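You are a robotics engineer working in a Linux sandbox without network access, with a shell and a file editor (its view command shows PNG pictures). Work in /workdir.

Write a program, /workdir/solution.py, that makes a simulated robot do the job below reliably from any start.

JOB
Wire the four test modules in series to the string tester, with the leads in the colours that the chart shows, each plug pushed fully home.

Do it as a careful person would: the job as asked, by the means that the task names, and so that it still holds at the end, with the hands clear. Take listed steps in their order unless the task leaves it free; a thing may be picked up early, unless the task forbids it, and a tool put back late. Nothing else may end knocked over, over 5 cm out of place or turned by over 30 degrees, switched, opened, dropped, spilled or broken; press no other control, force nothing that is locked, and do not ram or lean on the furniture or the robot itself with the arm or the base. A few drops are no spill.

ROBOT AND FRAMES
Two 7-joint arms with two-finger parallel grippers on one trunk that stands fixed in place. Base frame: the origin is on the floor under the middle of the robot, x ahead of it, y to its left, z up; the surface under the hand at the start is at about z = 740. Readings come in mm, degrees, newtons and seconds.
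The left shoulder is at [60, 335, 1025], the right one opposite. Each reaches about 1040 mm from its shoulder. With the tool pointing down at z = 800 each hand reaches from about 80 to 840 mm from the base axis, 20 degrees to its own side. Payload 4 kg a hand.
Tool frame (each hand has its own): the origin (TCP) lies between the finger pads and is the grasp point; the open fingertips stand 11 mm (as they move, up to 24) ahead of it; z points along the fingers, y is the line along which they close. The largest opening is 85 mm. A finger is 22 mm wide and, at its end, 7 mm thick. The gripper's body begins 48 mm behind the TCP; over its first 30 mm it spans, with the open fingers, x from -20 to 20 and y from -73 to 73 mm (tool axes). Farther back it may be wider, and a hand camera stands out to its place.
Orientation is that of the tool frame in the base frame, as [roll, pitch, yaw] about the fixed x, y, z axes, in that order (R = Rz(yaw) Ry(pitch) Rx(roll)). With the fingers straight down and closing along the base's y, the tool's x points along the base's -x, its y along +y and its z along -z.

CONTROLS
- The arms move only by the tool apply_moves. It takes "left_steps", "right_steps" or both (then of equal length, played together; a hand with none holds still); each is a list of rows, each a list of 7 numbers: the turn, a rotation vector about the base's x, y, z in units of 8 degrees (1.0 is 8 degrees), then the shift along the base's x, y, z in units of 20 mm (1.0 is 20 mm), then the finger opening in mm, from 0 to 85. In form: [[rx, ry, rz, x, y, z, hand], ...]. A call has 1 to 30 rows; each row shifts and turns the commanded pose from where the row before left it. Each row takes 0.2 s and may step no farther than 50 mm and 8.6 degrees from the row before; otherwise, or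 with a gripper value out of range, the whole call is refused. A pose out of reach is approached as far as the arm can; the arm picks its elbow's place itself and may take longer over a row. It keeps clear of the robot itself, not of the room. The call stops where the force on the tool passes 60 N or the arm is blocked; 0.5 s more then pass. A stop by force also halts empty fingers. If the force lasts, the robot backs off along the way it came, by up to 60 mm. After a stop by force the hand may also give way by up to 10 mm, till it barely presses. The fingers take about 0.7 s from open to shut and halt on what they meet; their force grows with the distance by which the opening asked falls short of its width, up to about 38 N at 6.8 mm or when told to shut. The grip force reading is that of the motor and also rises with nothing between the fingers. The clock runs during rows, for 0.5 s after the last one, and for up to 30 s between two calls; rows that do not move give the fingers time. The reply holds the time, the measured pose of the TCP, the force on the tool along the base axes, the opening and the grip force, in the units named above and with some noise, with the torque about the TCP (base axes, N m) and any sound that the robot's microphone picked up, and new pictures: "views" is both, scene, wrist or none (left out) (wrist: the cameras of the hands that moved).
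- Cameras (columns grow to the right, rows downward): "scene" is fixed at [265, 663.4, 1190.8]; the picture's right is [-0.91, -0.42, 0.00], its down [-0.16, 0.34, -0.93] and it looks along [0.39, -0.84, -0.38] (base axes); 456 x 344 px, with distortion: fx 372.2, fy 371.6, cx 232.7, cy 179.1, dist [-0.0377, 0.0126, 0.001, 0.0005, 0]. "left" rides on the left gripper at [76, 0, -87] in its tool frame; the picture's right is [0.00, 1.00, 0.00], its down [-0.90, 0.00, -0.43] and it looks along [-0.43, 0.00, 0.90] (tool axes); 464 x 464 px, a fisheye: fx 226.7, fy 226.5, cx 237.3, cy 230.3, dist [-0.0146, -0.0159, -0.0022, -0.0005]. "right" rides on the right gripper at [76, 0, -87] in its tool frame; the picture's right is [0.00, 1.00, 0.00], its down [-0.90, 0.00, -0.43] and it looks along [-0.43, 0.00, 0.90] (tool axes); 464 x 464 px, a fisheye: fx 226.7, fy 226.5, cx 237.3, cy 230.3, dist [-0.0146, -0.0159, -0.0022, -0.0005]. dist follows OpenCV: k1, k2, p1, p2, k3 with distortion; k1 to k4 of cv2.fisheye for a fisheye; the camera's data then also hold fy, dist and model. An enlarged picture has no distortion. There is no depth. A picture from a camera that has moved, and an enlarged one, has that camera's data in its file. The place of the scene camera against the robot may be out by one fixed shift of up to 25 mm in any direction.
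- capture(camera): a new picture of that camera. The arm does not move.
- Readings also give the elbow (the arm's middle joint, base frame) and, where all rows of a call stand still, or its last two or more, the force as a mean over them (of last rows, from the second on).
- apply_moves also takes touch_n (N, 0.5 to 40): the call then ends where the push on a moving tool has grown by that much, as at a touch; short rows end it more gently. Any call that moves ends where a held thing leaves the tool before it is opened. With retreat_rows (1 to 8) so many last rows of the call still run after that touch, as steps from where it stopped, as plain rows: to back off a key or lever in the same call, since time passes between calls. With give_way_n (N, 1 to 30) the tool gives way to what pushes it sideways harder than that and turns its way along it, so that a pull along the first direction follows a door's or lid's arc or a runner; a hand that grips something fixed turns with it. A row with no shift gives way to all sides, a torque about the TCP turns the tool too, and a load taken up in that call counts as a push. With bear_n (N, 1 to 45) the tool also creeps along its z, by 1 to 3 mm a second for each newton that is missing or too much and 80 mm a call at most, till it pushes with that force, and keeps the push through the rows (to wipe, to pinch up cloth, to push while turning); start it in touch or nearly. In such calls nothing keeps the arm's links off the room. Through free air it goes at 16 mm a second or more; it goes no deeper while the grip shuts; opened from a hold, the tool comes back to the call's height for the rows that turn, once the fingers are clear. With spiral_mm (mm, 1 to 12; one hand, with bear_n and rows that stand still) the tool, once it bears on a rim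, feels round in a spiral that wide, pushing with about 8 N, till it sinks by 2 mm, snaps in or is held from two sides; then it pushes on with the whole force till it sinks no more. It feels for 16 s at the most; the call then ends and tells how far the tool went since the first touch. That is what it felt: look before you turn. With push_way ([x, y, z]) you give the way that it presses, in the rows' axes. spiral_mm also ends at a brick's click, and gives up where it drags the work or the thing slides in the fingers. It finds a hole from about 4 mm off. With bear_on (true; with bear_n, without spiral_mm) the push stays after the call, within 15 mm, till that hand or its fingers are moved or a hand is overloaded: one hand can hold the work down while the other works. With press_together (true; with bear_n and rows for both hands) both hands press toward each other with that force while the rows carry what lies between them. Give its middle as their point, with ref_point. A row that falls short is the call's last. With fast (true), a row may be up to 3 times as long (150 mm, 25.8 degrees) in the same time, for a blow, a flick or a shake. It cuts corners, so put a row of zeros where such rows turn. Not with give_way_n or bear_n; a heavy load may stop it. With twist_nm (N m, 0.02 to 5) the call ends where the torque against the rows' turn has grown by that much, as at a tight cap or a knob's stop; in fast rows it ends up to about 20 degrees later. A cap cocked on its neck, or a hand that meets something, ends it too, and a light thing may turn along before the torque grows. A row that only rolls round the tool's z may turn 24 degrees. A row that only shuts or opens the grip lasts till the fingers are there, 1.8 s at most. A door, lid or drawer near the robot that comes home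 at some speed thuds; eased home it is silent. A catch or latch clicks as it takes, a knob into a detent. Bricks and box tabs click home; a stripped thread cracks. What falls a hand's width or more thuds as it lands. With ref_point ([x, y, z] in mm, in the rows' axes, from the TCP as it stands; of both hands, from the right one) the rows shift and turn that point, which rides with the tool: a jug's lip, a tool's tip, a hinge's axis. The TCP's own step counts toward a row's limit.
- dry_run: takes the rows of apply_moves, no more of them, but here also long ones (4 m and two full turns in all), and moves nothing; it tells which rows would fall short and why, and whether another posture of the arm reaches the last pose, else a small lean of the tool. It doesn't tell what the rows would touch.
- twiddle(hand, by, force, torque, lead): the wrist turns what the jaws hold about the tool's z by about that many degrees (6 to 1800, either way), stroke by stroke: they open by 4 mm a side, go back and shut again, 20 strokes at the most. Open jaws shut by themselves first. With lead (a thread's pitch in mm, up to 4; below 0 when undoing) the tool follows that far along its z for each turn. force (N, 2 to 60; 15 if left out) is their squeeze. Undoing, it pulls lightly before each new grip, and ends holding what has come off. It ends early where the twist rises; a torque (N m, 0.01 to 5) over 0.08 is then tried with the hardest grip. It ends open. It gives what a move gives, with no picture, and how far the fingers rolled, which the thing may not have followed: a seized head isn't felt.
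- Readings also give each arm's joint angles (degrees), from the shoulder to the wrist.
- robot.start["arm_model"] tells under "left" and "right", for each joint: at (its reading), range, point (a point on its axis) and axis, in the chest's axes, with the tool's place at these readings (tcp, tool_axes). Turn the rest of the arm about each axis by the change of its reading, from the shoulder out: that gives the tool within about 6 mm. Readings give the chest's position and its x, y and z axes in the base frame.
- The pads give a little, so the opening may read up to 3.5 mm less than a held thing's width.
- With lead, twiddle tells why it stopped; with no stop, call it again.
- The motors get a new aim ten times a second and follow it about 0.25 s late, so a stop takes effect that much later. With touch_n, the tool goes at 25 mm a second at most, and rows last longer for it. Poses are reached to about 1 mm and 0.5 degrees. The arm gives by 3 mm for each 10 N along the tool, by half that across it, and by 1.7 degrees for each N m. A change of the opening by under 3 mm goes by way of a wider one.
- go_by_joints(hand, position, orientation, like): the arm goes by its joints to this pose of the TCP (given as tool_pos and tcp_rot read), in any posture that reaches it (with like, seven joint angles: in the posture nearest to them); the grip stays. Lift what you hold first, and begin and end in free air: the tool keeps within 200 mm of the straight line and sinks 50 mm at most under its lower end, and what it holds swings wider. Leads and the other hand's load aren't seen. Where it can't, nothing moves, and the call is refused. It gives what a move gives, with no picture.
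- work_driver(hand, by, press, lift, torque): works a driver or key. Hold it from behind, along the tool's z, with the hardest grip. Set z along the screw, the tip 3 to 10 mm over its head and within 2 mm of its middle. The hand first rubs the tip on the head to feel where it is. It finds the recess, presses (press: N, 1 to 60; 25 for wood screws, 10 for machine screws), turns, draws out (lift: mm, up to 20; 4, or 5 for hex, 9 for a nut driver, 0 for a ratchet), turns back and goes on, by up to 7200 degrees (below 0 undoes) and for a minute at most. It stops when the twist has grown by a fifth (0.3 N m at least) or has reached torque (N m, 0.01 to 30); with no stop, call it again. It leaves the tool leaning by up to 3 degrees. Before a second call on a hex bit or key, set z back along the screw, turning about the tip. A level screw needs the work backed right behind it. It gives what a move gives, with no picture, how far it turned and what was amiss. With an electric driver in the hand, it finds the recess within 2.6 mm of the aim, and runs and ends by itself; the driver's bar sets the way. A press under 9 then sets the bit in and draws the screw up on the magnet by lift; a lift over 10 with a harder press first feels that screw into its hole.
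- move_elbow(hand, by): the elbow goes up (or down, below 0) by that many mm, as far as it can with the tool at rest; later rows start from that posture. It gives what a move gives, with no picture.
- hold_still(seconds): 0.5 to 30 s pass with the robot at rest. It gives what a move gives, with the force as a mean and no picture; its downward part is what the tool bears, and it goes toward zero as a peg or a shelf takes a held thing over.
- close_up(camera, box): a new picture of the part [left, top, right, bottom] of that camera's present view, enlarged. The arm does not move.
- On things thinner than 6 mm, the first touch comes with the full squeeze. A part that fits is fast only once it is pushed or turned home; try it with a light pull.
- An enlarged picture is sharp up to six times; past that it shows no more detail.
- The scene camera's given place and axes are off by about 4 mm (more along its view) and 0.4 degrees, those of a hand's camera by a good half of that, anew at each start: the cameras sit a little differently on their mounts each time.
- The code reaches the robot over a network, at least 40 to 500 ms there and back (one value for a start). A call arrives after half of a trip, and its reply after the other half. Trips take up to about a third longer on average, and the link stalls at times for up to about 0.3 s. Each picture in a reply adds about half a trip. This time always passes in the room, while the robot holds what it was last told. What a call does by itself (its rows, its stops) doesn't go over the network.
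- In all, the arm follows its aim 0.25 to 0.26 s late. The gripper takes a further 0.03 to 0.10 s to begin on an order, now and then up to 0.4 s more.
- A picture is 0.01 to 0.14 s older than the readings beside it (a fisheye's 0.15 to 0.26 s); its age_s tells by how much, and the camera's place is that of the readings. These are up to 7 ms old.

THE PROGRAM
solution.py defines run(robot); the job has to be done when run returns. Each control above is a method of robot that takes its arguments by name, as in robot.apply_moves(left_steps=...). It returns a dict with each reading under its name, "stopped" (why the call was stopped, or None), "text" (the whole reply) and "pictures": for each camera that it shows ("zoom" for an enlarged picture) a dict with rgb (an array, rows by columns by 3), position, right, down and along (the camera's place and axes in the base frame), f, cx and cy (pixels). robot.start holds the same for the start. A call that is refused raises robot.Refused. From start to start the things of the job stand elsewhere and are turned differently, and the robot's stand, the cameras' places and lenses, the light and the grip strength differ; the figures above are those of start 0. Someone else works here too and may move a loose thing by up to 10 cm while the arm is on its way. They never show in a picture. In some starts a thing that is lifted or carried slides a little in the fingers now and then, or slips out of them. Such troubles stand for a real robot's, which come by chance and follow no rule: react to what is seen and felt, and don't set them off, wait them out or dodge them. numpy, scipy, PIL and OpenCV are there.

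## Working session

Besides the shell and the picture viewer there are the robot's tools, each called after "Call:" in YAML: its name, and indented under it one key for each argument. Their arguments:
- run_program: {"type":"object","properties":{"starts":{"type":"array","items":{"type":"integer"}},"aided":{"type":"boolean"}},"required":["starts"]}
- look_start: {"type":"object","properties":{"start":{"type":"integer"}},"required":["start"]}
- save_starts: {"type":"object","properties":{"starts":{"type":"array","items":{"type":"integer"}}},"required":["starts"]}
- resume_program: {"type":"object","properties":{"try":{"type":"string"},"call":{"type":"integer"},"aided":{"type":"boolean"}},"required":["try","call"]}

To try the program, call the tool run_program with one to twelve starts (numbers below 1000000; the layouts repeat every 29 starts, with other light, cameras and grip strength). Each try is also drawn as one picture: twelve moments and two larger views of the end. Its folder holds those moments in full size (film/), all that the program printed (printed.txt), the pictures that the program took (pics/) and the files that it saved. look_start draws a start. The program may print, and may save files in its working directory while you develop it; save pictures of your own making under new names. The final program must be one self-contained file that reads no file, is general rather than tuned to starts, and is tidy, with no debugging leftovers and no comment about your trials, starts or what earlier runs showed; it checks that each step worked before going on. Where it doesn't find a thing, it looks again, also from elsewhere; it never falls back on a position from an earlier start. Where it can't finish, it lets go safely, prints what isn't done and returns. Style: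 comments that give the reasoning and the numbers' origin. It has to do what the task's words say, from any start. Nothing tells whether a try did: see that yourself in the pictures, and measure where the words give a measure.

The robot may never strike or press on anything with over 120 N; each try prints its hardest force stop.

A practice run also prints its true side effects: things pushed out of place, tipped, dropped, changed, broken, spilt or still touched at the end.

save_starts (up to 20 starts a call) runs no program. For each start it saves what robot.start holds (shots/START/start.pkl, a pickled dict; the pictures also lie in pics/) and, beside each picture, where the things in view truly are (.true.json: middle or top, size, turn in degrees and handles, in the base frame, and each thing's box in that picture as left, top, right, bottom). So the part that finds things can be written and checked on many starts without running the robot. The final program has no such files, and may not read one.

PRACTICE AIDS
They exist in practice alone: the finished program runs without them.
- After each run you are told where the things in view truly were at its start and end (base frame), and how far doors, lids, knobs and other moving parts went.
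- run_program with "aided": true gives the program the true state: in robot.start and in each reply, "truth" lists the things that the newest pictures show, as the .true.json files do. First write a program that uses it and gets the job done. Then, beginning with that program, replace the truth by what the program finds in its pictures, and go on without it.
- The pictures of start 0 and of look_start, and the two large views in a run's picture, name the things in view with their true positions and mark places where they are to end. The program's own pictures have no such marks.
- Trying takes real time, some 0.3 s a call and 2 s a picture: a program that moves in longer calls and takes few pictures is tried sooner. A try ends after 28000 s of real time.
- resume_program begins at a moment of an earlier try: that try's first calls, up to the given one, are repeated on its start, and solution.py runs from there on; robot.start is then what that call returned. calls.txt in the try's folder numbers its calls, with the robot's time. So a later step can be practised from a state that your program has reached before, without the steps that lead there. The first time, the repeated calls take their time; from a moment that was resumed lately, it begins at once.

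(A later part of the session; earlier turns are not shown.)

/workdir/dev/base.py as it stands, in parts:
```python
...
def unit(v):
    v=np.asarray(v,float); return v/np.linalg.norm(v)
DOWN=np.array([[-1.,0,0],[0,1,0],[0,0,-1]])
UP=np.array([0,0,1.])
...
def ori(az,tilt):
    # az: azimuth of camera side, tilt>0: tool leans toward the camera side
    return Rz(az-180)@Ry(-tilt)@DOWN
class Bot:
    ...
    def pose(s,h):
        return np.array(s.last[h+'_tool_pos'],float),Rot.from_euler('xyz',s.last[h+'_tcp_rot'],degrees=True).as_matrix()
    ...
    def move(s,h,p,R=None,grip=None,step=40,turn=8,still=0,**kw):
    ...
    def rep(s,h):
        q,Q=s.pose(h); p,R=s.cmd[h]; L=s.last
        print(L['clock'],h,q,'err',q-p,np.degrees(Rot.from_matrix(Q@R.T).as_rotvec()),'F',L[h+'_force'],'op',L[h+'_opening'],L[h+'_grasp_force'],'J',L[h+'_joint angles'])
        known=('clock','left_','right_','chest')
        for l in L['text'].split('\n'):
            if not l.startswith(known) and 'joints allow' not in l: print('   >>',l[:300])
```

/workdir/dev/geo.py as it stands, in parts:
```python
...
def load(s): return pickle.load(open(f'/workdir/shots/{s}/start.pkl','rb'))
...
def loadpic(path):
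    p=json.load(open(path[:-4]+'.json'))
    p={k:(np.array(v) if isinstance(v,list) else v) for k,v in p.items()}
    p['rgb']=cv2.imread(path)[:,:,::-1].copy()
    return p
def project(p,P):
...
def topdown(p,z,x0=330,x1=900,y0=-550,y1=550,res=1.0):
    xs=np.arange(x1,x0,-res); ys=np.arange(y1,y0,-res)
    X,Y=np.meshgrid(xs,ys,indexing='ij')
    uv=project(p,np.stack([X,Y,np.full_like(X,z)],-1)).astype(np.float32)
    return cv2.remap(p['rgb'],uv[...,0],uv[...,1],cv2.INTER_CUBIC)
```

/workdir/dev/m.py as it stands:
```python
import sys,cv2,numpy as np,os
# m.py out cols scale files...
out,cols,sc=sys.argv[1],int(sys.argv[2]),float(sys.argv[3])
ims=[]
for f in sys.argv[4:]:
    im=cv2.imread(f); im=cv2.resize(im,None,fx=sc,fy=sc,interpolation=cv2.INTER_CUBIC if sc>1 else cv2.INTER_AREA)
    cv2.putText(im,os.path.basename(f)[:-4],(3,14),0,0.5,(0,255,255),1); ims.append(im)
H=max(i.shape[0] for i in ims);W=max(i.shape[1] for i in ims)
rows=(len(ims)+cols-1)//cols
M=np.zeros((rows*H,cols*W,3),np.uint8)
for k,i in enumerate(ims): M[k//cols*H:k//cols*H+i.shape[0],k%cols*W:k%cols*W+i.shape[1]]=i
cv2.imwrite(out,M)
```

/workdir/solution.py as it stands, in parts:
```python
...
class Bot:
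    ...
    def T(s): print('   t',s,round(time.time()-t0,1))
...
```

View /workdir/view/a.png

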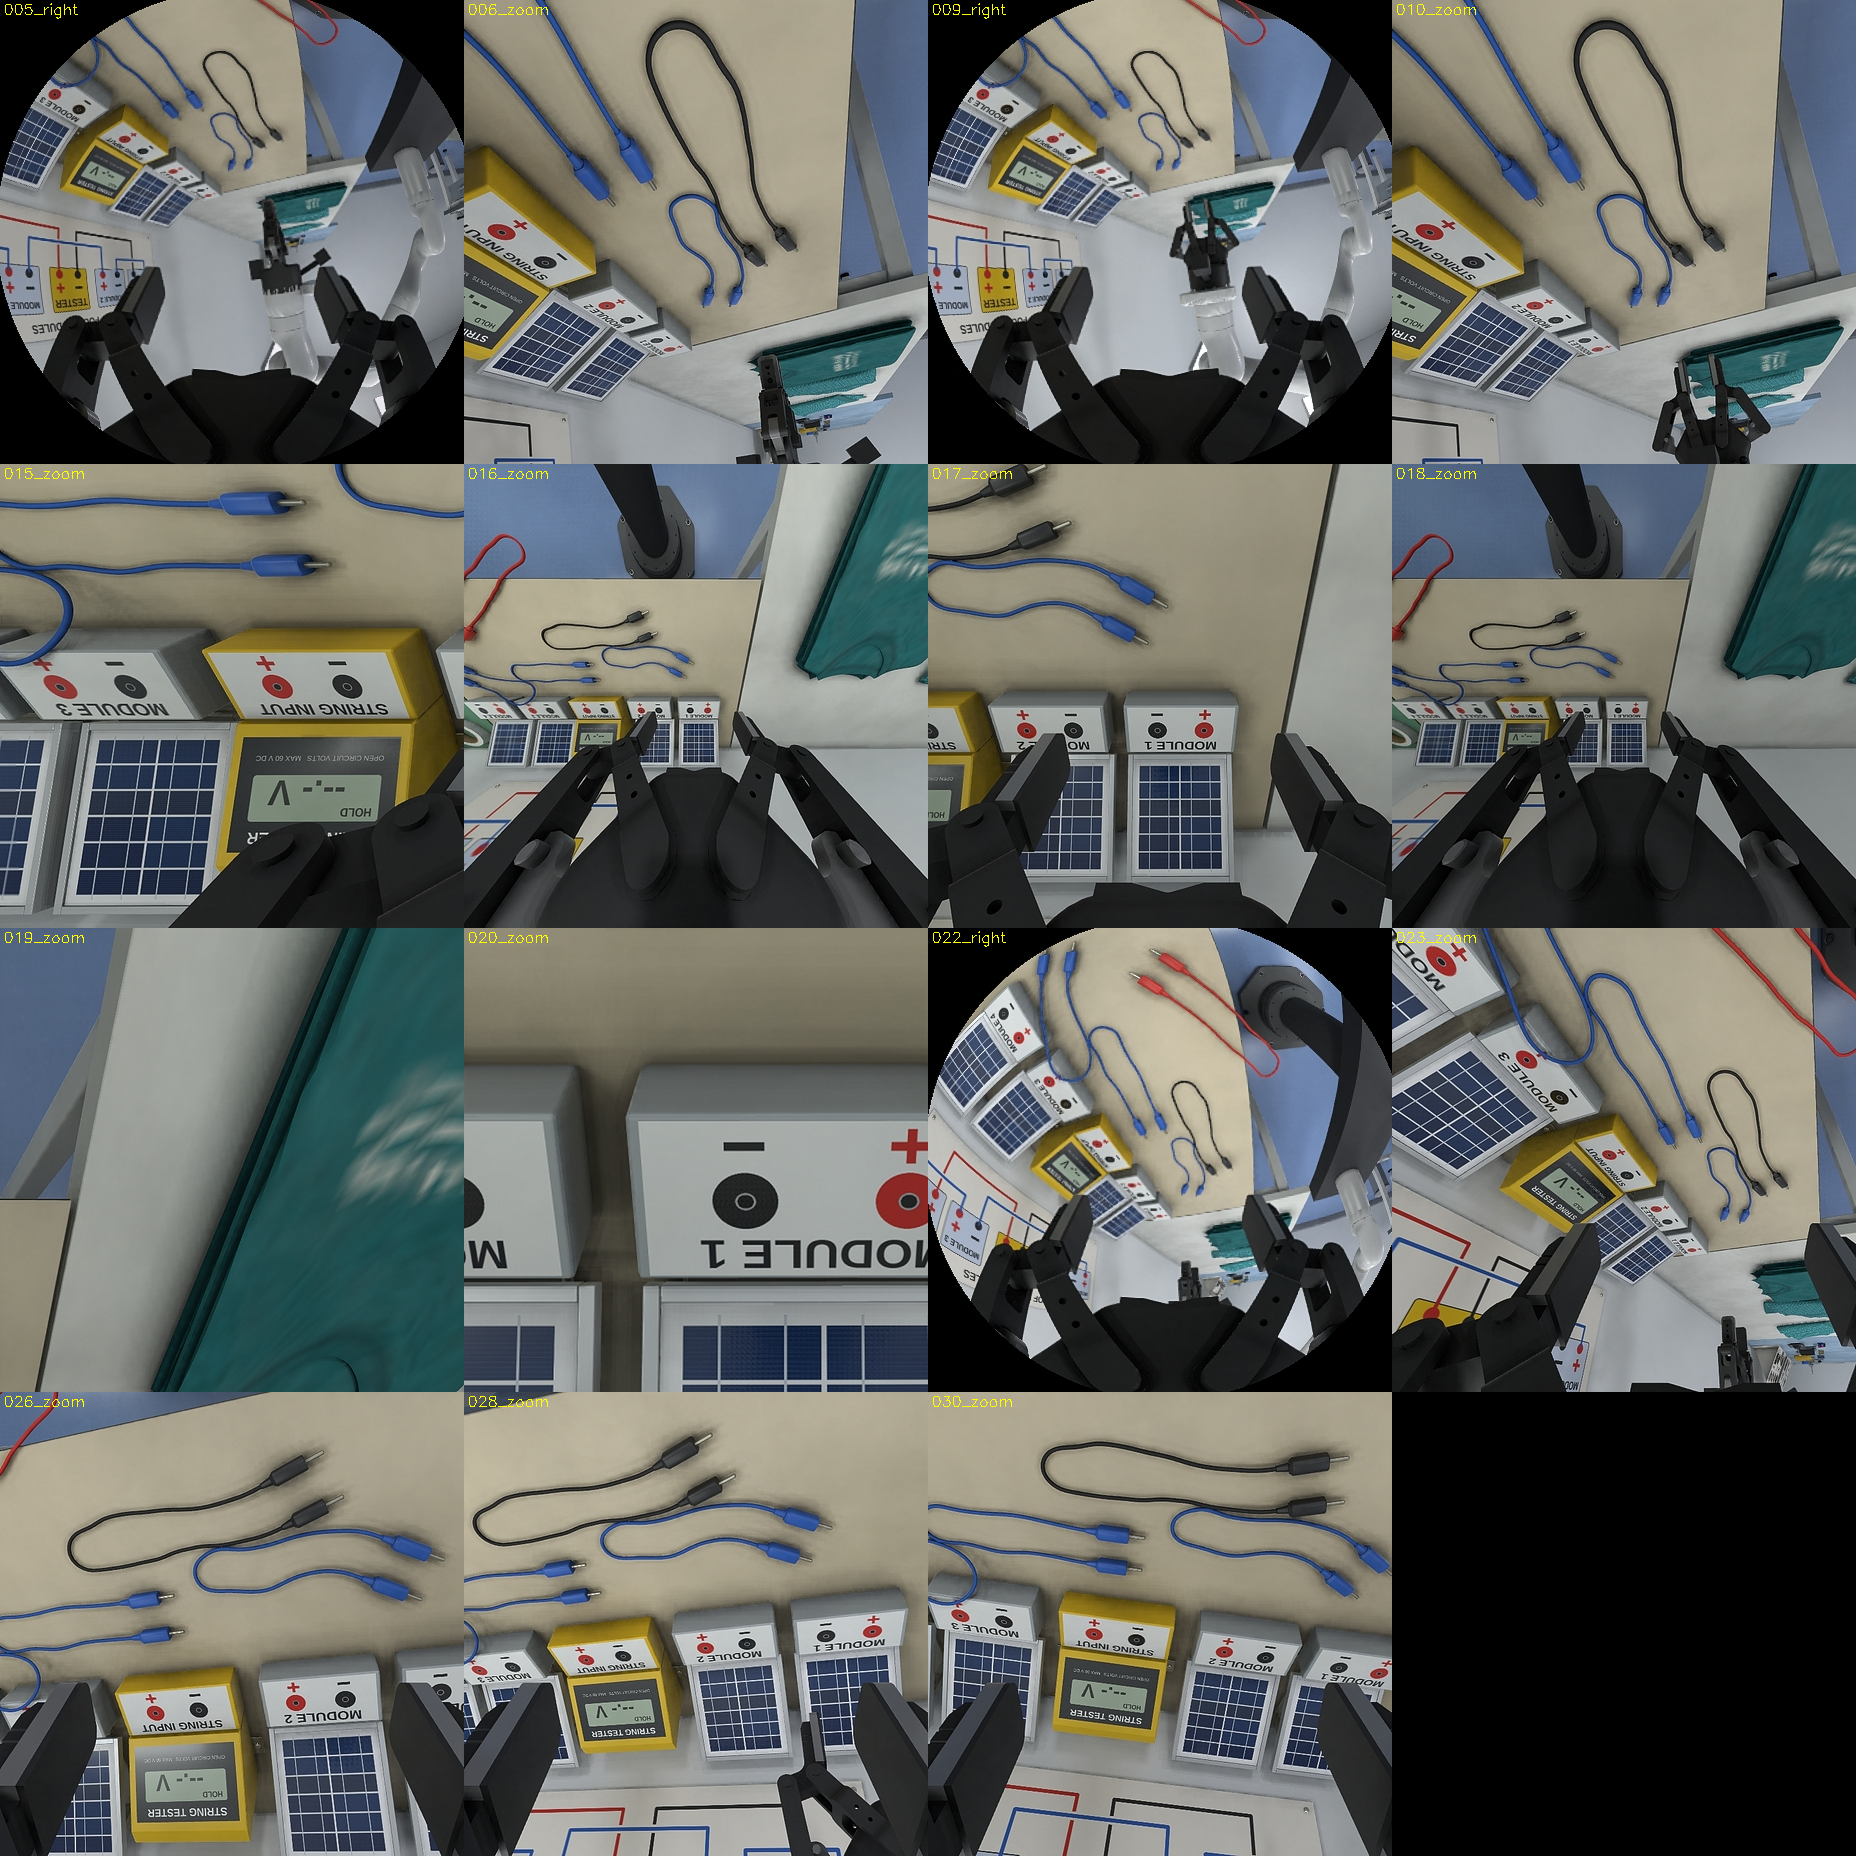

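```bash
cd /workdir; cat > dev/kin.py <<'E'
import numpy as np
from scipy.spatial.transform import Rotation as Rot
def rot(axis,ang):
    x,y,z=axis; c,s=np.cos(ang),np.sin(ang); C=1-c
    return np.array([[c+x*x*C,x*y*C-z*s,x*z*C+y*s],[y*x*C+z*s,c+y*y*C,y*z*C-x*s],[z*x*C-y*s,z*y*C+x*s,c+z*z*C]])
def rotvec(R): return Rot.from_matrix(R).as_rotvec()
class Arm:
    def __init__(s,start,h):
        m=start['arm_model'][h]; C=np.array(start['chest axes']).T; o=np.array(start['chest position'])
        s.q0=np.radians(m['at']); s.lim=np.radians(m['range'])
        s.pt=np.array(m['point'])@C.T+o; s.ax=np.array(m['axis'])@C.T; s.ax/=np.linalg.norm(s.ax,axis=1)[:,None]
        s.p0=C@np.array(m['tcp'])+o; s.R0=C@np.array(m['tool_axes']).T
    def fk(s,q):
        R=np.eye(3);t=np.zeros(3);P=np.zeros((7,3));A=np.zeros((7,3))
        for i in range(7):
            P[i]=R@s.pt[i]+t;A[i]=R@s.ax[i]
            Q=rot(A[i],q[i]-s.q0[i]); R=Q@R; t=Q@(t-P[i])+P[i]
        p=R@s.p0+t
        J=np.vstack([np.cross(A,p-P).T/1000,A.T])
        return p,R@s.R0,J,P
    def ik(s,q,p,R,it=10,W=None):
        for _ in range(it):
            a,A,J,_=s.fk(q); e=np.r_[(p-a)/1000,rotvec(R@A.T)]
            if np.abs(e).max()<1e-5:break
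            JW=J.T if W is None else W[:,None]*J.T
            q=q+JW@np.linalg.solve(J@JW+1e-6*np.eye(6),e)
        return q
    def line(s,q,p,R,n=30,**k):
        p0,R0,_,_=s.fk(q); rv=rotvec(R@R0.T)
        for t in np.arange(1,n+1)/n: q=s.ik(q,p0+t*(p-p0),Rot.from_rotvec(rv*t).as_matrix()@R0,**k)
        return q
E
python3 - <<'E'
import sys,re; sys.path.insert(0,'dev')
from geo import *; from kin import *
np.set_printoptions(precision=1,suppress=True,linewidth=200)
st=load(0)
for run in ('004','005'):
  for h in ('left','right'):
    A=Arm(st,h); q=A.q0
    for l in open(f'runs/{run}_start0/printed.txt'):
        m=re.match(r'[\d.]+ (left|right) \[(.*?)\].* J \[(.*)\]',l)
        if m and m[1]==h:
            qq=np.radians(eval(m[3])); p,R,_,P=A.fk(qq)
            q2=A.line(q,p,R)
            print(h,p-np.array(list(map(float,m[2].split()))),np.degrees(qq),np.degrees(q2-qq),P[3])
            q=qq
E
```

```text
left [-0.1  1.   0.1] [29.4 38.5 -5.7 90.9 39.2 60.4 62.2] [ 0.2 -0.   0.4  0.  -0.2 -0.1  0.2] [ 290.3  206.6 1354.3]
left [-0.1 -0.1  0.2] [31.6 48.4 -2.6 94.8 44.4 49.  52.5] [ 0.1 -0.   0.2  0.  -0.2 -0.1  0.1] [ 330.6  170.  1304.2]
left [0.  0.2 0.2] [32.  50.4 -1.9 95.  45.2 47.  50.7] [ 0. -0.  0.  0. -0. -0.  0.] [ 337.6  163.  1293. ]
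left [0.5 0.5 0.1] [32.  50.3 -1.9 95.1 45.3 46.9 50.7] [ 0. -0.  0.  0. -0. -0.  0.] [ 337.2  163.3 1293.6]
left [-0.4  1.2 -0.1] [29.9 42.  -5.1 93.  41.3 55.9 58.3] [ 0.1 -0.   0.2  0.  -0.1 -0.1  0.1] [ 306.3  194.7 1337.7]
left [0.5 0.2 0.5] [-25.9  71.2 -44.3  60.8 -10.5  87.2 118.6] [ 0.1 -0.1  0.4  0.  -0.3  0.   0.2] [ 413.7  510.1 1164.5]
left [-0.2  0.5 -0.6] [-33.1  79.6 -74.2 122.9 -28.9 -79.4  74.2] [ -1.5  10.4 -10.1  -0.    1.9  -7.   12.2] [ 400.1  564.  1106.7]
left [-0.2  0.7 -0.5] [-32.4  83.9 -71.1 122.3 -23.8 -80.3  73.2] [ 0.1 -0.2  0.2  0.  -0.   0.1 -0.3] [ 407.3  562.3 1075.4]
left [ 0.1 -0.1 -0. ] [-32.4  84.3 -70.  122.3 -22.3 -80.2  72.5] [-0.1  0.4 -0.4 -0.   0.  -0.2  0.5] [ 407.6  562.3 1072.5]
left [ 0.3  1.1 -0. ] [-31.1  87.9 -64.9 122.7 -12.9 -84.4  68.1] [-0.4  1.  -1.1 -0.   0.2 -0.4  1.4] [ 415.   555.1 1045.9]
left [0.1 0.3 0. ] [-31.1  87.9 -65.  122.7 -13.  -84.3  68.2] [ 0.  -0.   0.   0.  -0.   0.  -0.1] [ 415.   555.1 1045.9]
left [-0.1  0.5 -0.1] [-30.4  85.2 -68.4 136.6 -17.3 -97.4  65.7] [ 0.1 -0.3  0.3  0.  -0.1  0.1 -0.4] [ 416.2  550.3 1065.8]
left [-0.4  0.1 -0.3] [ -28.4   66.3  -96.8   81.4 -112.9  -99.5  123.6] [-0.2 -0.9  1.4 -0.  -1.1  1.2  0.6] [ 390.5  523.3 1199.6]
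right [-0.3  0.6 -0.3] [ -17.1   92.  -124.2   86.3   89.5   93.5  175.7] [ -8.2 -25.4  37.4  -0.3 -33.6 -34.   12.2] [ 457.7 -468.  1015.3]
left [-0.4  0.4 -0.7] [  5.8  38.6 -31.7  85.9  21.8  62.  137.7] [ 0.2 -0.1  0.4  0.  -0.3 -0.1  0.2] [ 319.1  310.2 1355.6]
left [-0.   0.3  0. ] [18.7 34.9 -9.4 86.6  6.4 59.2 60.2] [ 0.6 -0.1  1.   0.  -0.7 -0.   0.5] [ 288.9  258.5 1370.3]
left [-0.6 -0.4 -0.3] [ 48.4  62.7  10.1  58.9  33.5 101.8  43.4] [-0.2 -0.  -0.6 -0.   0.4  0.2 -0.2] [ 312.7   53.9 1216.6]
left [-0.5  0.8  0.1] [ -4.8  40.  -29.2  71.4  19.3  73.3 155.8] [ 0.3 -0.1  0.7  0.  -0.5 -0.1  0.3] [ 326.5  358.8 1349. ]
right [-0.1  0.5 -0.2] [ -18.8  109.9 -170.6  106.    87.6  117.1  175.2] [-37.6 -30.8  62.7  -1.3 -39.9 -61.   27. ] [ 429.2 -474.4  882.5]
right [ 0.1  0.4 -0.1] [ -18.8  109.9 -170.6  105.9   87.6  117.1  175.2] [ 0.  0. -0.  0.  0.  0. -0.] [ 429.2 -474.4  882.5]
right [-0.1  0.5 -0.7] [ -27.    89.2 -144.6   98.7   80.9  117.5  175.3] [  9.5   4.7 -13.    0.3   7.1  14.1  -2.6] [ 427.3 -535.8 1034.2]
right [ 0.   0.3 -0.1] [ -27.2   89.4 -144.7   98.7   81.   117.5  175.6] [-0. -0.  0. -0. -0. -0.  0.] [ 426.6 -537.1 1032.8]
right [ 0.2  0.3 -0.3] [ 39.3  59.5 -52.4  15.5  49.7 117.4 118.2] [ -0.4   5.5 -49.2  -0.1  47.    6.8  -3.3] [ 343.6 -107.9 1242.6]
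right [-0.2  0.7 -0.1] [ 44.1  47.2 -50.1  50.1  53.2  98.   90.1] [-0.3  0.3 -1.1 -0.   0.9  0.4 -0.3] [ 284.7 -122.8 1314.1]
right [0.3 0.1 0.1] [  9.1  29.2 -65.3  88.9  46.3  76.6 107.4] [-0.  0. -0. -0.  0.  0. -0.] [ 259.2 -307.1 1394.8]
```

```bash
cd /workdir; python3 - <<'E'
import sys; sys.path.insert(0,'dev')
from geo import *
np.set_printoptions(precision=1,suppress=True,linewidth=220)
for s in range(29):
    d=load(s); out=[]
    for c in ('left','right'):
        p=d['pictures'][c]
        im=topdown(p,775,x0=640,x1=820,y0=-500,y1=550,res=0.5).astype(np.float32)
        r,g,b=im[...,0],im[...,1],im[...,2]
        red=((r-g)/(r+g+20)>0.25)&((r-b)/(r+b+20)>0.2)&(g<1.4*b+5)
        red=cv2.morphologyEx(red.astype(np.uint8),cv2.MORPH_CLOSE,cv2.getStructuringElement(2,(13,13)))
        red=cv2.morphologyEx(red,cv2.MORPH_OPEN,cv2.getStructuringElement(2,(27,27)))
        n,l,st,ce=cv2.connectedComponentsWithStats(red)
        pts=[(820-ce[i][1]*.5,550-ce[i][0]*.5) for i in range(1,n) if 800<st[i][4]<1700 and abs(550-ce[i][0]*.5-p['position'][1])<300]
        out+=sorted(pts,key=lambda t:-t[1])
    print(s,' '.join(f'({x:.0f},{y:.0f})' for x,y in out))
E
```

```text
0 (693,264) (693,74) (693,-80) (702,-232) (701,-323)
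1 
2 (695,265) (696,75) (697,-241) (697,-331)
3 (700,266) (700,76) (701,-85) (700,-241) (700,-332)
4 (694,123) (697,-33) (697,-188) (697,-277)
5 (694,309) (694,120) (697,-35) (697,-190) (697,-281)
6 (752,-132) (752,-287) (752,-377)
7 (749,-238) (749,-328)
8 (695,225) (701,73) (701,-82) (702,-173)
9 (747,172) (751,-138)
10 (748,-84)
11 (751,313)
12 (700,265) (699,74) (699,-83) (698,-237) (698,-328)
13 (696,176)
14 (696,316) (696,126) (696,-29) (699,-31) (699,-187) (700,-278)
15 (750,-134) (751,-289) (750,-380)
16 
17 (742,176)
18 
19 (698,-73) (698,-230) (697,-320)
20 (745,-31) (745,-186) (745,-276)
21 (697,315) (698,124) (698,-31)
22 (747,123) (753,-30) (752,-187) (752,-278)
23 (695,311) (695,122) (695,-32) (695,-186) (695,-277)
24 (749,312) (749,120) (744,-31) (744,-185)
25 (747,265) (748,73) (742,73) (742,-82) (742,-238) (742,-328)
26 (745,-187) (745,-277)
27 
28 (748,-35) (747,-189) (747,-279)
```

```bash
cd /workdir; python3 - <<'E'
import sys; sys.path.insert(0,'dev')
from geo import *
def box(x0,x1,y0,y1,z0,z1):
    c=np.array([[x,y,z] for x in(x0,x1) for y in(y0,y1) for z in(z0,z1)],float)
    return [(c[i],c[j]) for i in range(8) for j in range(i+1,8) if bin(i^j).count('1')==1]
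X,Y=697,-60
E=[]
for k in (-2,-1,0,1,2):
    y=Y+150*k
    E+=box(X-30,X+30,y-60,y+60,740,775)
    if k:
        a=[np.array(v,float) for v in ([X+34,y-62,760],[X+34,y+62,760],[X+160,y+62,850],[X+160,y-62,850])]
    else:
        a=[np.array(v,float) for v in ([X+30,y-65,775],[X+30,y+65,775],[X+110,y+65,850],[X+110,y-65,850])]
    E+=[(a[i],a[(i+1)%4]) for i in range(4)]
ims=[]
for f in ['003_start0/pics/011_zoom','005_start0/pics/006_zoom','005_start0/pics/023_zoom','005_start0/pics/030_zoom','005_start0/pics/026_zoom','003_start0/pics/009_left']:
    p=loadpic('runs/'+f+'.png'); im=cv2.resize(p['rgb'][:,:,::-1],None,fx=1.4,fy=1.4,interpolation=cv2.INTER_CUBIC)
    for a,b in E:
        P=a+np.linspace(0,1,10)[:,None]*(b-a)
        if ((P-p['position'])@p['along']).min()<10: continue
        cv2.polylines(im,[((project(p,P)+.5)*1.4*8).astype(np.int32)],False,(255,0,255),1,cv2.LINE_AA,3)
    o=np.zeros((650,650,3),np.uint8); o[:im.shape[0],:im.shape[1]]=im[:650,:650]; ims.append(o)
cv2.imwrite('view/a.png',np.vstack([np.hstack(ims[:3]),np.hstack(ims[3:])]))
E
```

```text
(no output)
```

View /workdir/view/a.png

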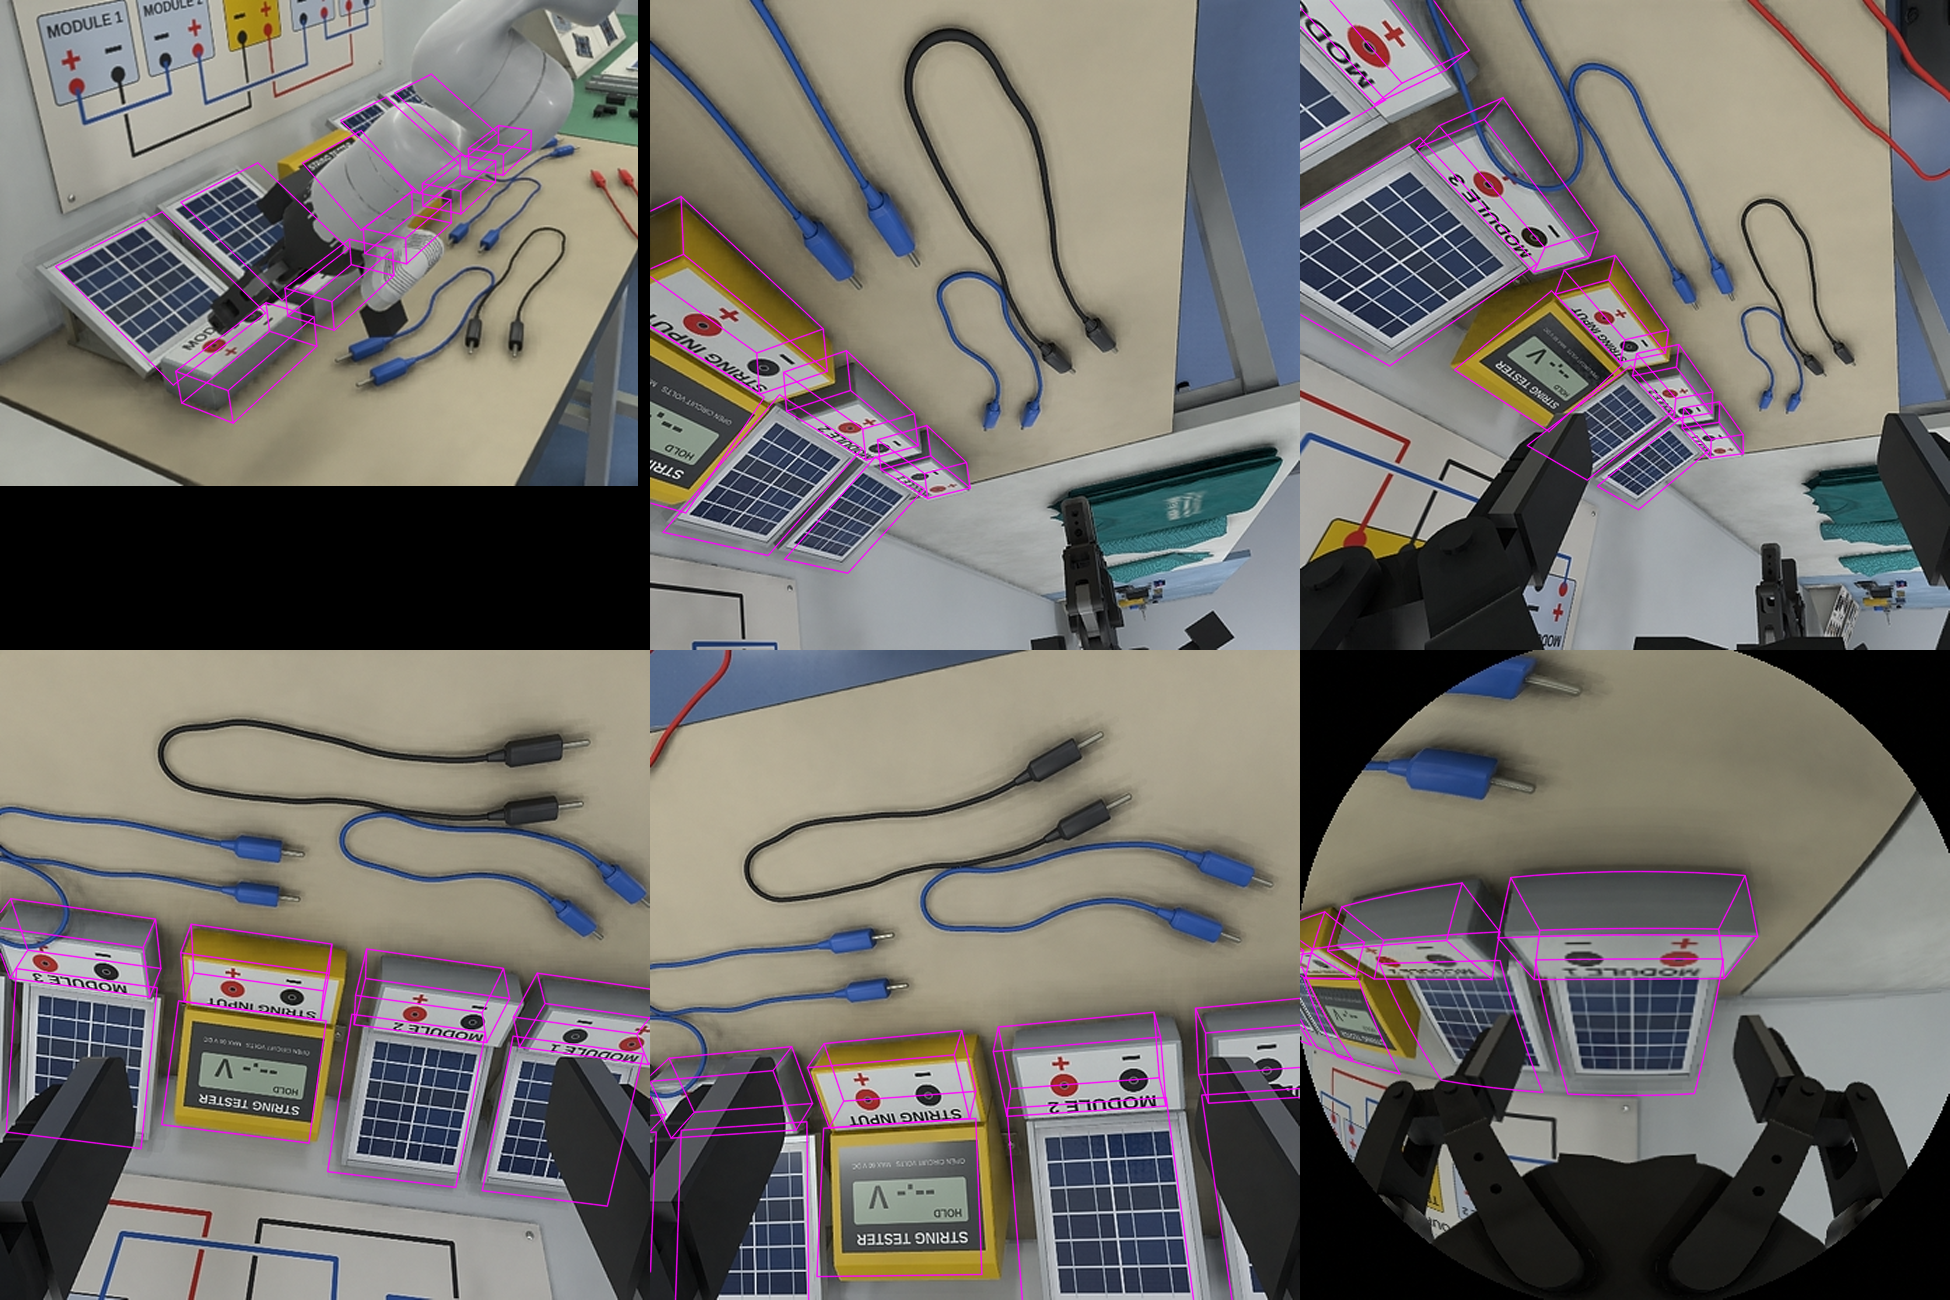

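```bash
cd /workdir; cat > dev/e4.py <<'E'
def servo(b,h,p,R,n=3):
    for i in range(n):
        q,Q=b.pose(h); c,C=b.cmd[h]
        if np.linalg.norm(q-p)<0.3: break
        b.move(h,c+(p-q),R@Q.T@C); print('      servo',b.pose(h)[0]-p)
def run(robot):
    b=Bot(robot); h='left'; t0=time.time()
    al=np.radians(66)
    c=np.array([472,101,747.]); a=unit([-9,27,0]); az=np.degrees(np.arctan2(a[1],a[0]))+180
    R=ori(az,24)
    up=23*np.sin(al)+11*np.cos(al)+3-7; back=4+23*np.cos(al)+11*np.sin(al)
    t=c+a*(14.5-back)+UP*up
    eul=lambda R:[float(v) for v in Rot.from_matrix(R).as_euler('xyz',degrees=True)]
    b.last=robot.go_by_joints(hand=h,position=[float(v) for v in t+[0,0,120]],orientation=eul(R),like=[40,40,0,90,40,60,30]); b.cmd[h]=(t+[0,0,120],R); b.rep(h)
    b.move(h,t+[0,0,30],R,grip=26)
    robot.close_up(camera='left',box=[190,140,290,240])
    b.move(h,t+[0,0,5],R,still=2); servo(b,h,t+[0,0,5],R)
    b.move(h,b.cmd[h][0]-[0,0,5]); servo(b,h,t,R)
    b.move(h,b.cmd[h][0],grip=0)
    robot.close_up(camera='left',box=[198,210,278,290])
    b.move(h,t+[0,0,60],R)
    robot.close_up(camera='left',box=[198,210,278,290])
    b.move(h,t+[60,50,90],ori(az,-66))
    robot.close_up(camera='left',box=[198,210,278,290])
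    R2=ori(360,-66)
    s=np.array([697.5,215,775])
    t2=s+np.array([-up,0,16+back])
    b.move(h,t2+[-60,0,20],R2)
    robot.close_up(camera='left',box=[198,210,278,290])
    b.move(h,t2+[0,0,20],R2)
    robot.close_up(camera='left',box=[198,210,278,290])
    for off in ([3,0],[0,2.2],[-1.5,0],[0,0]):
        p=t2+[off[0],off[1],3]
        b.move(h,p,R2,still=2); servo(b,h,p,R2,2); print('OFF',off)
        robot.close_up(camera='left',box=[198,210,278,290])
        b.move(h,b.cmd[h][0]-[0,0,8],touch_n=4,step=1); print('depth',t2[2]-b.pose(h)[0][2])
        if off!=[0,0]: b.move(h,b.cmd[h][0]+[0,0,8])
    for i in range(8):
        b.move(h,b.cmd[h][0]-[0,0,2],still=2); print('depth',t2[2]-b.pose(h)[0][2])
        if b.last['left_force'][2]>25: break
    robot.close_up(camera='left',box=[198,210,278,290])
    for i in range(5):
        b.move(h,b.cmd[h][0]+[0,0,1.2],still=2); print('depth',t2[2]-b.pose(h)[0][2])
        if b.last['left_force'][2]<-3: break
    b.move(h,b.cmd[h][0],grip=26,still=2)
    b.move(h,b.cmd[h][0]-R2[:,2]*60)
    robot.close_up(camera='left',box=[178,160,298,280])
    b.move(h,[560,215,980],R2)
    b.last=robot.go_by_joints(hand=h,position=[600,200,960],orientation=eul(DOWN),like=[0,40,-30,75,20,70,150]); b.cmd[h]=(np.array([600,200,960.]),DOWN); b.rep(h)
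    b.move(h,b.cmd[h][0],grip=85,still=2,views='both')
    print(time.time()-t0)
    for t in b.last['truth']:
        if 'black' in t['name']:print(t)
E
cat dev/base.py dev/e4.py > solution.py
```

```text
(no output)
```

Call:
run_program:
  starts: [0]
  aided: true

```text
start 0: the program ran to its end; ended at 82 s after 62 calls; force stops 0; side effects: none; picture: runs/006_start0/film.png
truly, at the start (base frame, mm): black tester lead middle [512.0, -32.0, 743.0]; black banana plug middle [472.0, 101.0, 747.0], turned 63.0 degrees; black banana plug middle [512.0, 114.0, 747.0], turned 63.0 degrees; red tester lead middle [412.0, -195.0, 739.0]; red banana plug middle [472.0, -326.0, 747.0], turned -155.0 degrees; red banana plug middle [507.0, -303.0, 747.0], turned -155.0 degrees; blue link lead middle [556.0, 76.0, 743.0]; blue banana plug middle [560.0, 200.0, 747.0], turned 118.0 degrees; blue banana plug middle [596.0, 180.0, 747.0], turned 15.0 degrees; blue link lead middle [598.0, -185.0, 743.0]; blue banana plug middle [575.0, -65.0, 747.0], turned 142.0 degrees; blue banana plug middle [617.0, -64.0, 747.0], turned 135.0 degrees; blue link lead middle [643.0, -289.0, 757.0]; blue banana plug middle [584.0, -387.0, 747.0], turned 128.0 degrees; blue banana plug middle [620.0, -409.0, 747.0], turned 129.0 degrees
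truly, at the end (base frame, mm): black tester lead middle [673.0, 118.0, 791.0]; black banana plug middle [698.0, 215.0, 794.0], turned 0.0 degrees; black banana plug middle [515.0, 78.0, 747.0], turned -43.0 degrees; red tester lead middle [412.0, -195.0, 739.0]; red banana plug middle [472.0, -326.0, 747.0], turned -155.0 degrees; red banana plug middle [507.0, -303.0, 747.0], turned -155.0 degrees; blue link lead middle [556.0, 76.0, 743.0]; blue banana plug middle [560.0, 200.0, 747.0], turned 128.0 degrees; blue banana plug middle [596.0, 180.0, 747.0], turned 15.0 degrees; blue link lead middle [598.0, -185.0, 743.0]; blue banana plug middle [575.0, -65.0, 747.0], turned 142.0 degrees; blue banana plug middle [617.0, -64.0, 747.0], turned 135.0 degrees; blue link lead middle [643.0, -289.0, 757.0]; blue banana plug middle [584.0, -387.0, 747.0], turned 128.0 degrees; blue banana plug middle [620.0, -409.0, 747.0], turned 129.0 degrees
]
depth 9.803942824811998
58.4 left [675.8 215.2 803.9] err [ 0.1 -0.3  4.1] [ 0.12 -0.3   0.07] F [-3.8, 2.3, 5.5] op 13.7 37.9 J [-21.7, 85.2, -61.2, 121.3, -14.7, -88.5, 61.3]
depth 10.503942824812043
59.7 left [675.7 215.2 803.2] err [ 0.  -0.3  5.4] [ 0.04 -0.5   0.19] F [-2.2, 2.9, 6.7] op 13.7 37.7 J [-21.6, 85.3, -61.1, 121.2, -14.4, -88.8, 61.0]
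depth 11.203942824811975
61.3 left [675.9 215.1 802.9] err [ 0.2 -0.4  3.9] [-0.  -0.6  0.5] F [-1.6, 3.2, 6.5] op 13.7 38.2 J [-21.3, 85.4, -61.1, 121.1, -14.6, -89.2, 60.8]
depth 11.503942824812043
62.5 left [676.1 215.1 803. ] err [ 0.4 -0.4  2.8] [-0.  -0.4  0.5] F [-0.5, 2.2, 3.9] op 13.7 37.2 J [-21.4, 85.3, -61.1, 121.1, -14.8, -89.0, 60.9]
depth 11.40394282481202
63.8 left [676.  215.2 803. ] err [ 0.3 -0.3  1.6] [-0.08 -0.4   0.42] F [1.2, 1.1, 2.8] op 13.7 37.6 J [-21.5, 85.3, -61.1, 121.1, -14.7, -88.8, 60.9]
depth 11.40394282481202
65.1 left [676.  215.2 803. ] err [ 0.3 -0.3  0.4] [-0.08 -0.3   0.42] F [1.7, 0.7, 2.1] op 13.7 38.5 J [-21.5, 85.3, -61.1, 121.1, -14.8, -88.7, 60.9]
depth 11.40394282481202
66.4 left [675.9 215.2 803.1] err [ 0.2 -0.3 -0.7] [-0.08 -0.2   0.42] F [3.5, 1.6, -0.4] op 13.7 37.9 J [-21.5, 85.2, -61.2, 121.2, -15.0, -88.7, 60.9]
depth 11.303942824811998
67.9 left [675.5 214.6 804.6] err [-0.2 -0.9  0.8] [-0.08 -0.2   0.42] F [0.0, 0.0, -0.3] op 25.9 0.0 J [-21.5, 85.0, -61.3, 121.3, -15.2, -88.8, 60.9]
68.9 left [620.2 215.7 829.1] err [-0.69  0.2   0.9 ] [-0.16 -0.2   0.23] F [0.6, 0.3, 0.0] op 25.9 0.1 J [-20.4, 84.0, -63.7, 131.7, -17.8, -99.5, 58.9]
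70.9 left [559.3 214.3 979.9] err [-0.7 -0.7 -0.1] [ 0.08 -0.1   0.28] F [-1.1, 0.4, 0.3] op 25.5 0.1 J [-21.3, 58.6, -82.2, 140.6, -48.2, -97.2, 54.5]
80.5 left [600.2 200.5 959.7] err [ 0.2  0.5 -0.3] [-0.1  0.  -0.1] F [0.6, 0.3, -0.6] op 25.5 0.0 J [-5.3, 42.5, -37.9, 68.5, 25.1, 76.9, 149.5]
82.2 left [599.4 200.4 959.7] err [-0.6  0.4 -0.3] [-0.1  0.  -0.1] F [-0.6, -0.3, 0.0] op 84.6 0.0 J [-5.3, 42.4, -37.9, 68.7, 25.1, 76.8, 149.4]
128.423184633255
{'name': 'black tester lead', 'centre': [673.0, 118.0, 791.0], 'corners': [[537.0, 96.0, 747.0], [713.0, 54.0, 779.0], [728.0, 63.0, 788.0], [698.0, 215.0, 823.0]], 'top_z': 848.0}
{'name': 'black banana plug', 'centre': [698.0, 215.0, 794.0], 'size': [14.0, 14.0, 61.0], 'yaw': 0.0, 'tilt': 0, 'foot_top_z': [764.0, 825.0]}
{'name': 'black banana plug', 'centre': [515.0, 78.0, 747.0], 'size': [14.0, 14.0, 61.0], 'yaw': -43.0, 'tilt': 90, 'foot_top_z': [740.0, 754.0]}
```

```bash
cd /workdir; grep -v "^{" runs/006_start0/printed.txt | sed 's/ J .*//' | cut -c1-150 | head -80; cd runs/006_start0/pics; python3 ../../../dev/m.py /workdir/view/a.png 5 0.8 $(ls *.png | tail -n +4)
```

```text
6.8 left [474.6  92.6 888.1] err [-0.22  0.05 -0.39] [ 0.12 -0.05  0.02] F [-0.1, 0.6, 0.6] op 85.0 0.1
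8.1 left [473.9  92.7 798. ] err [-0.92  0.15 -0.49] [ 0.28  0.09 -0.03] F [0.7, -0.8, 0.3] op 25.5 0.1
9.6 left [474.6  93.2 772.7] err [-0.22  0.65 -0.79] [ 0.19  0.06 -0.03] F [0.5, -0.1, 0.2] op 25.5 0.1
10.5 left [475.   91.9 774. ] err [-0.03 -0.01 -0.27] [-0.07 -0.12 -0.01] F [-0.8, 0.2, -0.1] op 25.5 0.0
      servo [ 0.18 -0.65  0.51]
11.4 left [475.1  92.8 773.9] err [0.25 0.24 0.14] [ 0.03 -0.09 -0.05] F [-0.8, 0.7, 0.3] op 25.5 0.1
      servo [0.28 0.25 0.41]
12.3 left [475.   92.9 773.8] err [0.44 0.59 0.46] [ 0.12 -0.06 -0.08] F [0.0, 0.6, 0.9] op 25.5 0.1
      servo [0.18 0.35 0.31]
13.2 left [474.1  92.2 768. ] err [-0.46 -0.11 -0.34] [ 0.22 -0.02 -0.08] F [0.3, 0.0, -0.1] op 25.5 0.0
14.0 left [475.6  92.8 768.7] err [ 0.32  0.14 -0.13] [ 0.31  0.01 -0.02] F [0.0, 0.0, -0.3] op 25.5 0.0
      servo [0.78 0.25 0.21]
14.9 left [474.4  92.4 768.3] err [-0.09 -0.02 -0.31] [-0.04 -0.21  0.01] F [0.8, 0.7, 0.5] op 25.5 0.0
      servo [-0.42 -0.15 -0.19]
15.8 left [474.6  92.5 769.4] err [-0.31 -0.07  0.6 ] [ 0.06 -0.17 -0.03] F [0.2, -0.3, -0.5] op 25.5 0.2
      servo [-0.22 -0.05  0.91]
17.1 left [474.6  92.5 769.3] err [-0.31 -0.07  0.5 ] [ 0.06 -0.17 -0.03] F [0.6, -1.1, 1.3] op 13.7 37.8
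18.4 left [475.5  94.  827.5] err [ 0.68  1.45 -0.99] [ 0.09  0.03 -0.03] F [-0.3, 0.2, -0.9] op 13.7 37.4
21.8 left [534.6 143.5 857.6] err [-0.22  0.95 -0.89] [-0.14 -0.22 -0.07] F [0.4, -0.5, -0.9] op 13.7 38.0
24.9 left [615.5 215.3 832.6] err [-0.51  0.3  -1.8 ] [-0.08  0.1  -0.08] F [-0.2, -0.9, -0.2] op 13.7 38.2
26.2 left [675.7 216.1 833.5] err [-0.31  1.1  -0.9 ] [-0.16  0.1  -0.07] F [-0.6, 0.6, -0.4] op 13.7 37.5
27.8 left [677.8 216.1 817.2] err [-1.21  1.1  -0.2 ] [-0.16  0.1  -0.17] F [-0.3, 0.2, 0.1] op 13.7 37.9
28.6 left [680.2 214.9 817.2] err [-0.03  1.   -0.41] [-0.08 -0.2  -0.28] F [0.8, 0.2, -0.4] op 13.7 37.2
      servo [ 1.19 -0.1  -0.2 ]
29.5 left [678.7 214.9 818.2] err [-0.34  0.9   0.39] [-0.21 -0.1   0.14] F [0.6, -0.5, -0.8] op 13.7 37.9
      servo [-0.31 -0.1   0.8 ]
OFF [3, 0]
stopped stopped in row 6 (left hand): the force on the tool changed by as much as was asked; the commanded pose now lies on the row's line, as far alo
31.6 left [679.3 214.1 815.1] err [0. 0. 0.] [0. 0. 0.] F [-0.1, -0.8, 0.4] op 13.7 38.0
   >> stopped in row 6 (left hand): the force on the tool changed by as much as was asked; the commanded pose now lies on the row's line, as far along
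depth -0.6960571751880025
32.5 left [678.9 214.2 823.6] err [-0.4  0.1  0.5] [ 0.04  0.1  -0.01] F [0.4, 0.1, 0.7] op 13.7 38.0
33.8 left [675.3 217.2 818. ] err [-0.71  0.    0.6 ] [-0.12  0.1  -0.17] F [-0.5, 0.5, 0.3] op 13.7 37.9
34.7 left [676.1 217.2 817.6] err [-0.63  0.    0.79] [ 0.28  0.1  -0.26] F [-0.7, 0.3, -0.2] op 13.7 37.9
      servo [0.09 0.   0.2 ]
OFF [0, 2.2]
stopped stopped in row 8 (left hand): the force on the tool changed by as much as was asked; the commanded pose now lies on the row's line, as far alo
37.2 left [676.1 216.4 813.7] err [0. 0. 0.] [0. 0. 0.] F [0.3, -0.3, 1.1] op 13.7 37.5
   >> stopped in row 8 (left hand): the force on the tool changed by as much as was asked; the commanded pose now lies on the row's line, as far along
depth 0.7039428248119748
38.2 left [675.8 218.5 821.2] err [-0.3  2.1 -0.5] [ 0.08 -0.    0.08] F [-0.5, -0.2, -0.2] op 13.7 37.8
39.5 left [674.  216.1 817.4] err [-0.51  1.1  -0.  ] [0.04 0.1  0.29] F [-0.4, 0.8, -0.3] op 13.7 38.4
40.4 left [674.7 215.  817.6] err [-0.33  1.1   0.19] [0.12 0.2  0.17] F [0.3, -0.7, -0.4] op 13.7 38.0
      servo [0.19 0.   0.2 ]
OFF [-1.5, 0]
42.9 left [675.9 215.7 809.9] err [0.87 1.8  0.49] [ 0.16 -0.1   0.17] F [2.0, 1.0, 2.6] op 13.7 38.5
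depth 4.503942824812043
44.0 left [674.5 214.7 816.5] err [-0.53  0.8  -0.91] [0.12 0.3  0.17] F [-0.2, 0.4, -0.1] op 13.7 37.8
45.2 left [676.6 215.8 816.9] err [ 0.59  0.8  -0.5 ] [0.08 0.1  0.28] F [0.3, 0.1, 0.0] op 13.7 38.1
46.1 left [675.6 215.7 817.6] err [ 0.17  1.5  -0.31] [0.16 0.2  0.07] F [0.7, -0.3, 1.2] op 13.7 38.4
      servo [-0.41  0.7   0.2 ]
47.0 left [676.1 214.4 817.7] err [ 0.26  0.9  -0.01] [ 0.25  0.3  -0.15] F [0.1, 0.0, 0.4] op 13.7 37.8
      servo [ 0.09 -0.6   0.3 ]
OFF [0, 0]
stopped stopped in row 8 (left hand): the force on the tool changed by as much as was asked; the commanded pose now lies on the row's line, as far alo
49.5 left [675.7 215.5 813.8] err [0. 0. 0.] [0. 0. 0.] F [-0.3, 0.1, 0.2] op 13.7 38.1
   >> stopped in row 8 (left hand): the force on the tool changed by as much as was asked; the commanded pose now lies on the row's line, as far along
depth 0.6039428248120657
50.7 left [675.7 215.5 813.7] err [0.  0.  1.9] [-0.  -0.3 -0. ] F [-0.6, 0.9, 3.0] op 13.7 38.3
depth 0.7039428248119748
52.0 left [675.3 215.2 810.9] err [-0.4 -0.3  1.1] [ 0.04 -0.2   0.09] F [-1.3, 0.6, 0.7] op 13.7 37.7
depth 3.503942824812043
53.3 left [675.8 215.5 809.9] err [0.1 0.  2.1] [ 0.08 -0.    0.08] F [-3.6, 1.5, 2.2] op 13.7 37.7
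depth 4.503942824812043
54.6 left [675.7 215.2 807.6] err [ 0.  -0.3  1.8] [ 0.12 -0.1   0.07] F [-2.3, 2.3, 2.3] op 13.7 37.8
depth 6.8039428248119975
55.9 left [675.7 215.5 805.7] err [0.  0.  1.9] [ 0.12 -0.1   0.07] F [-2.4, 2.8, 2.6] op 13.7 37.7
depth 8.703942824811975
57.1 left [675.8 215.3 804.6] err [ 0.1 -0.2  2.8] [ 0.12 -0.2   0.07] F [-2.4, 1.5, 3.9] op 13.7 38.0
depth 9.803942824811998
58.4 left [675.8 215.2 803.9] err [ 0.1 -0.3  4.1] [ 0.12 -0.3   0.07] F [-3.8, 2.3, 5.5] op 13.7 37.9
depth 10.503942824812043
59.7 left [675.7 215.2 803.2] err [ 0.  -0.3  5.4] [ 0.04 -0.5   0.19] F [-2.2, 2.9, 6.7] op 13.7 37.7
depth 11.203942824811975
61.3 left [675.9 215.1 802.9] err [ 0.2 -0.4  3.9] [-0.  -0.6  0.5] F [-1.6, 3.2, 6.5] op 13.7 38.2
depth 11.503942824812043
62.5 left [676.1 215.1 803. ] err [ 0.4 -0.4  2.8] [-0.  -0.4  0.5] F [-0.5, 2.2, 3.9] op 13.7 37.2
depth 11.40394282481202
63.8 left [676.  215.2 803. ] err [ 0.3 -0.3  1.6] [-0.08 -0.4   0.42] F [1.2, 1.1, 2.8] op 13.7 37.6
depth 11.40394282481202
```

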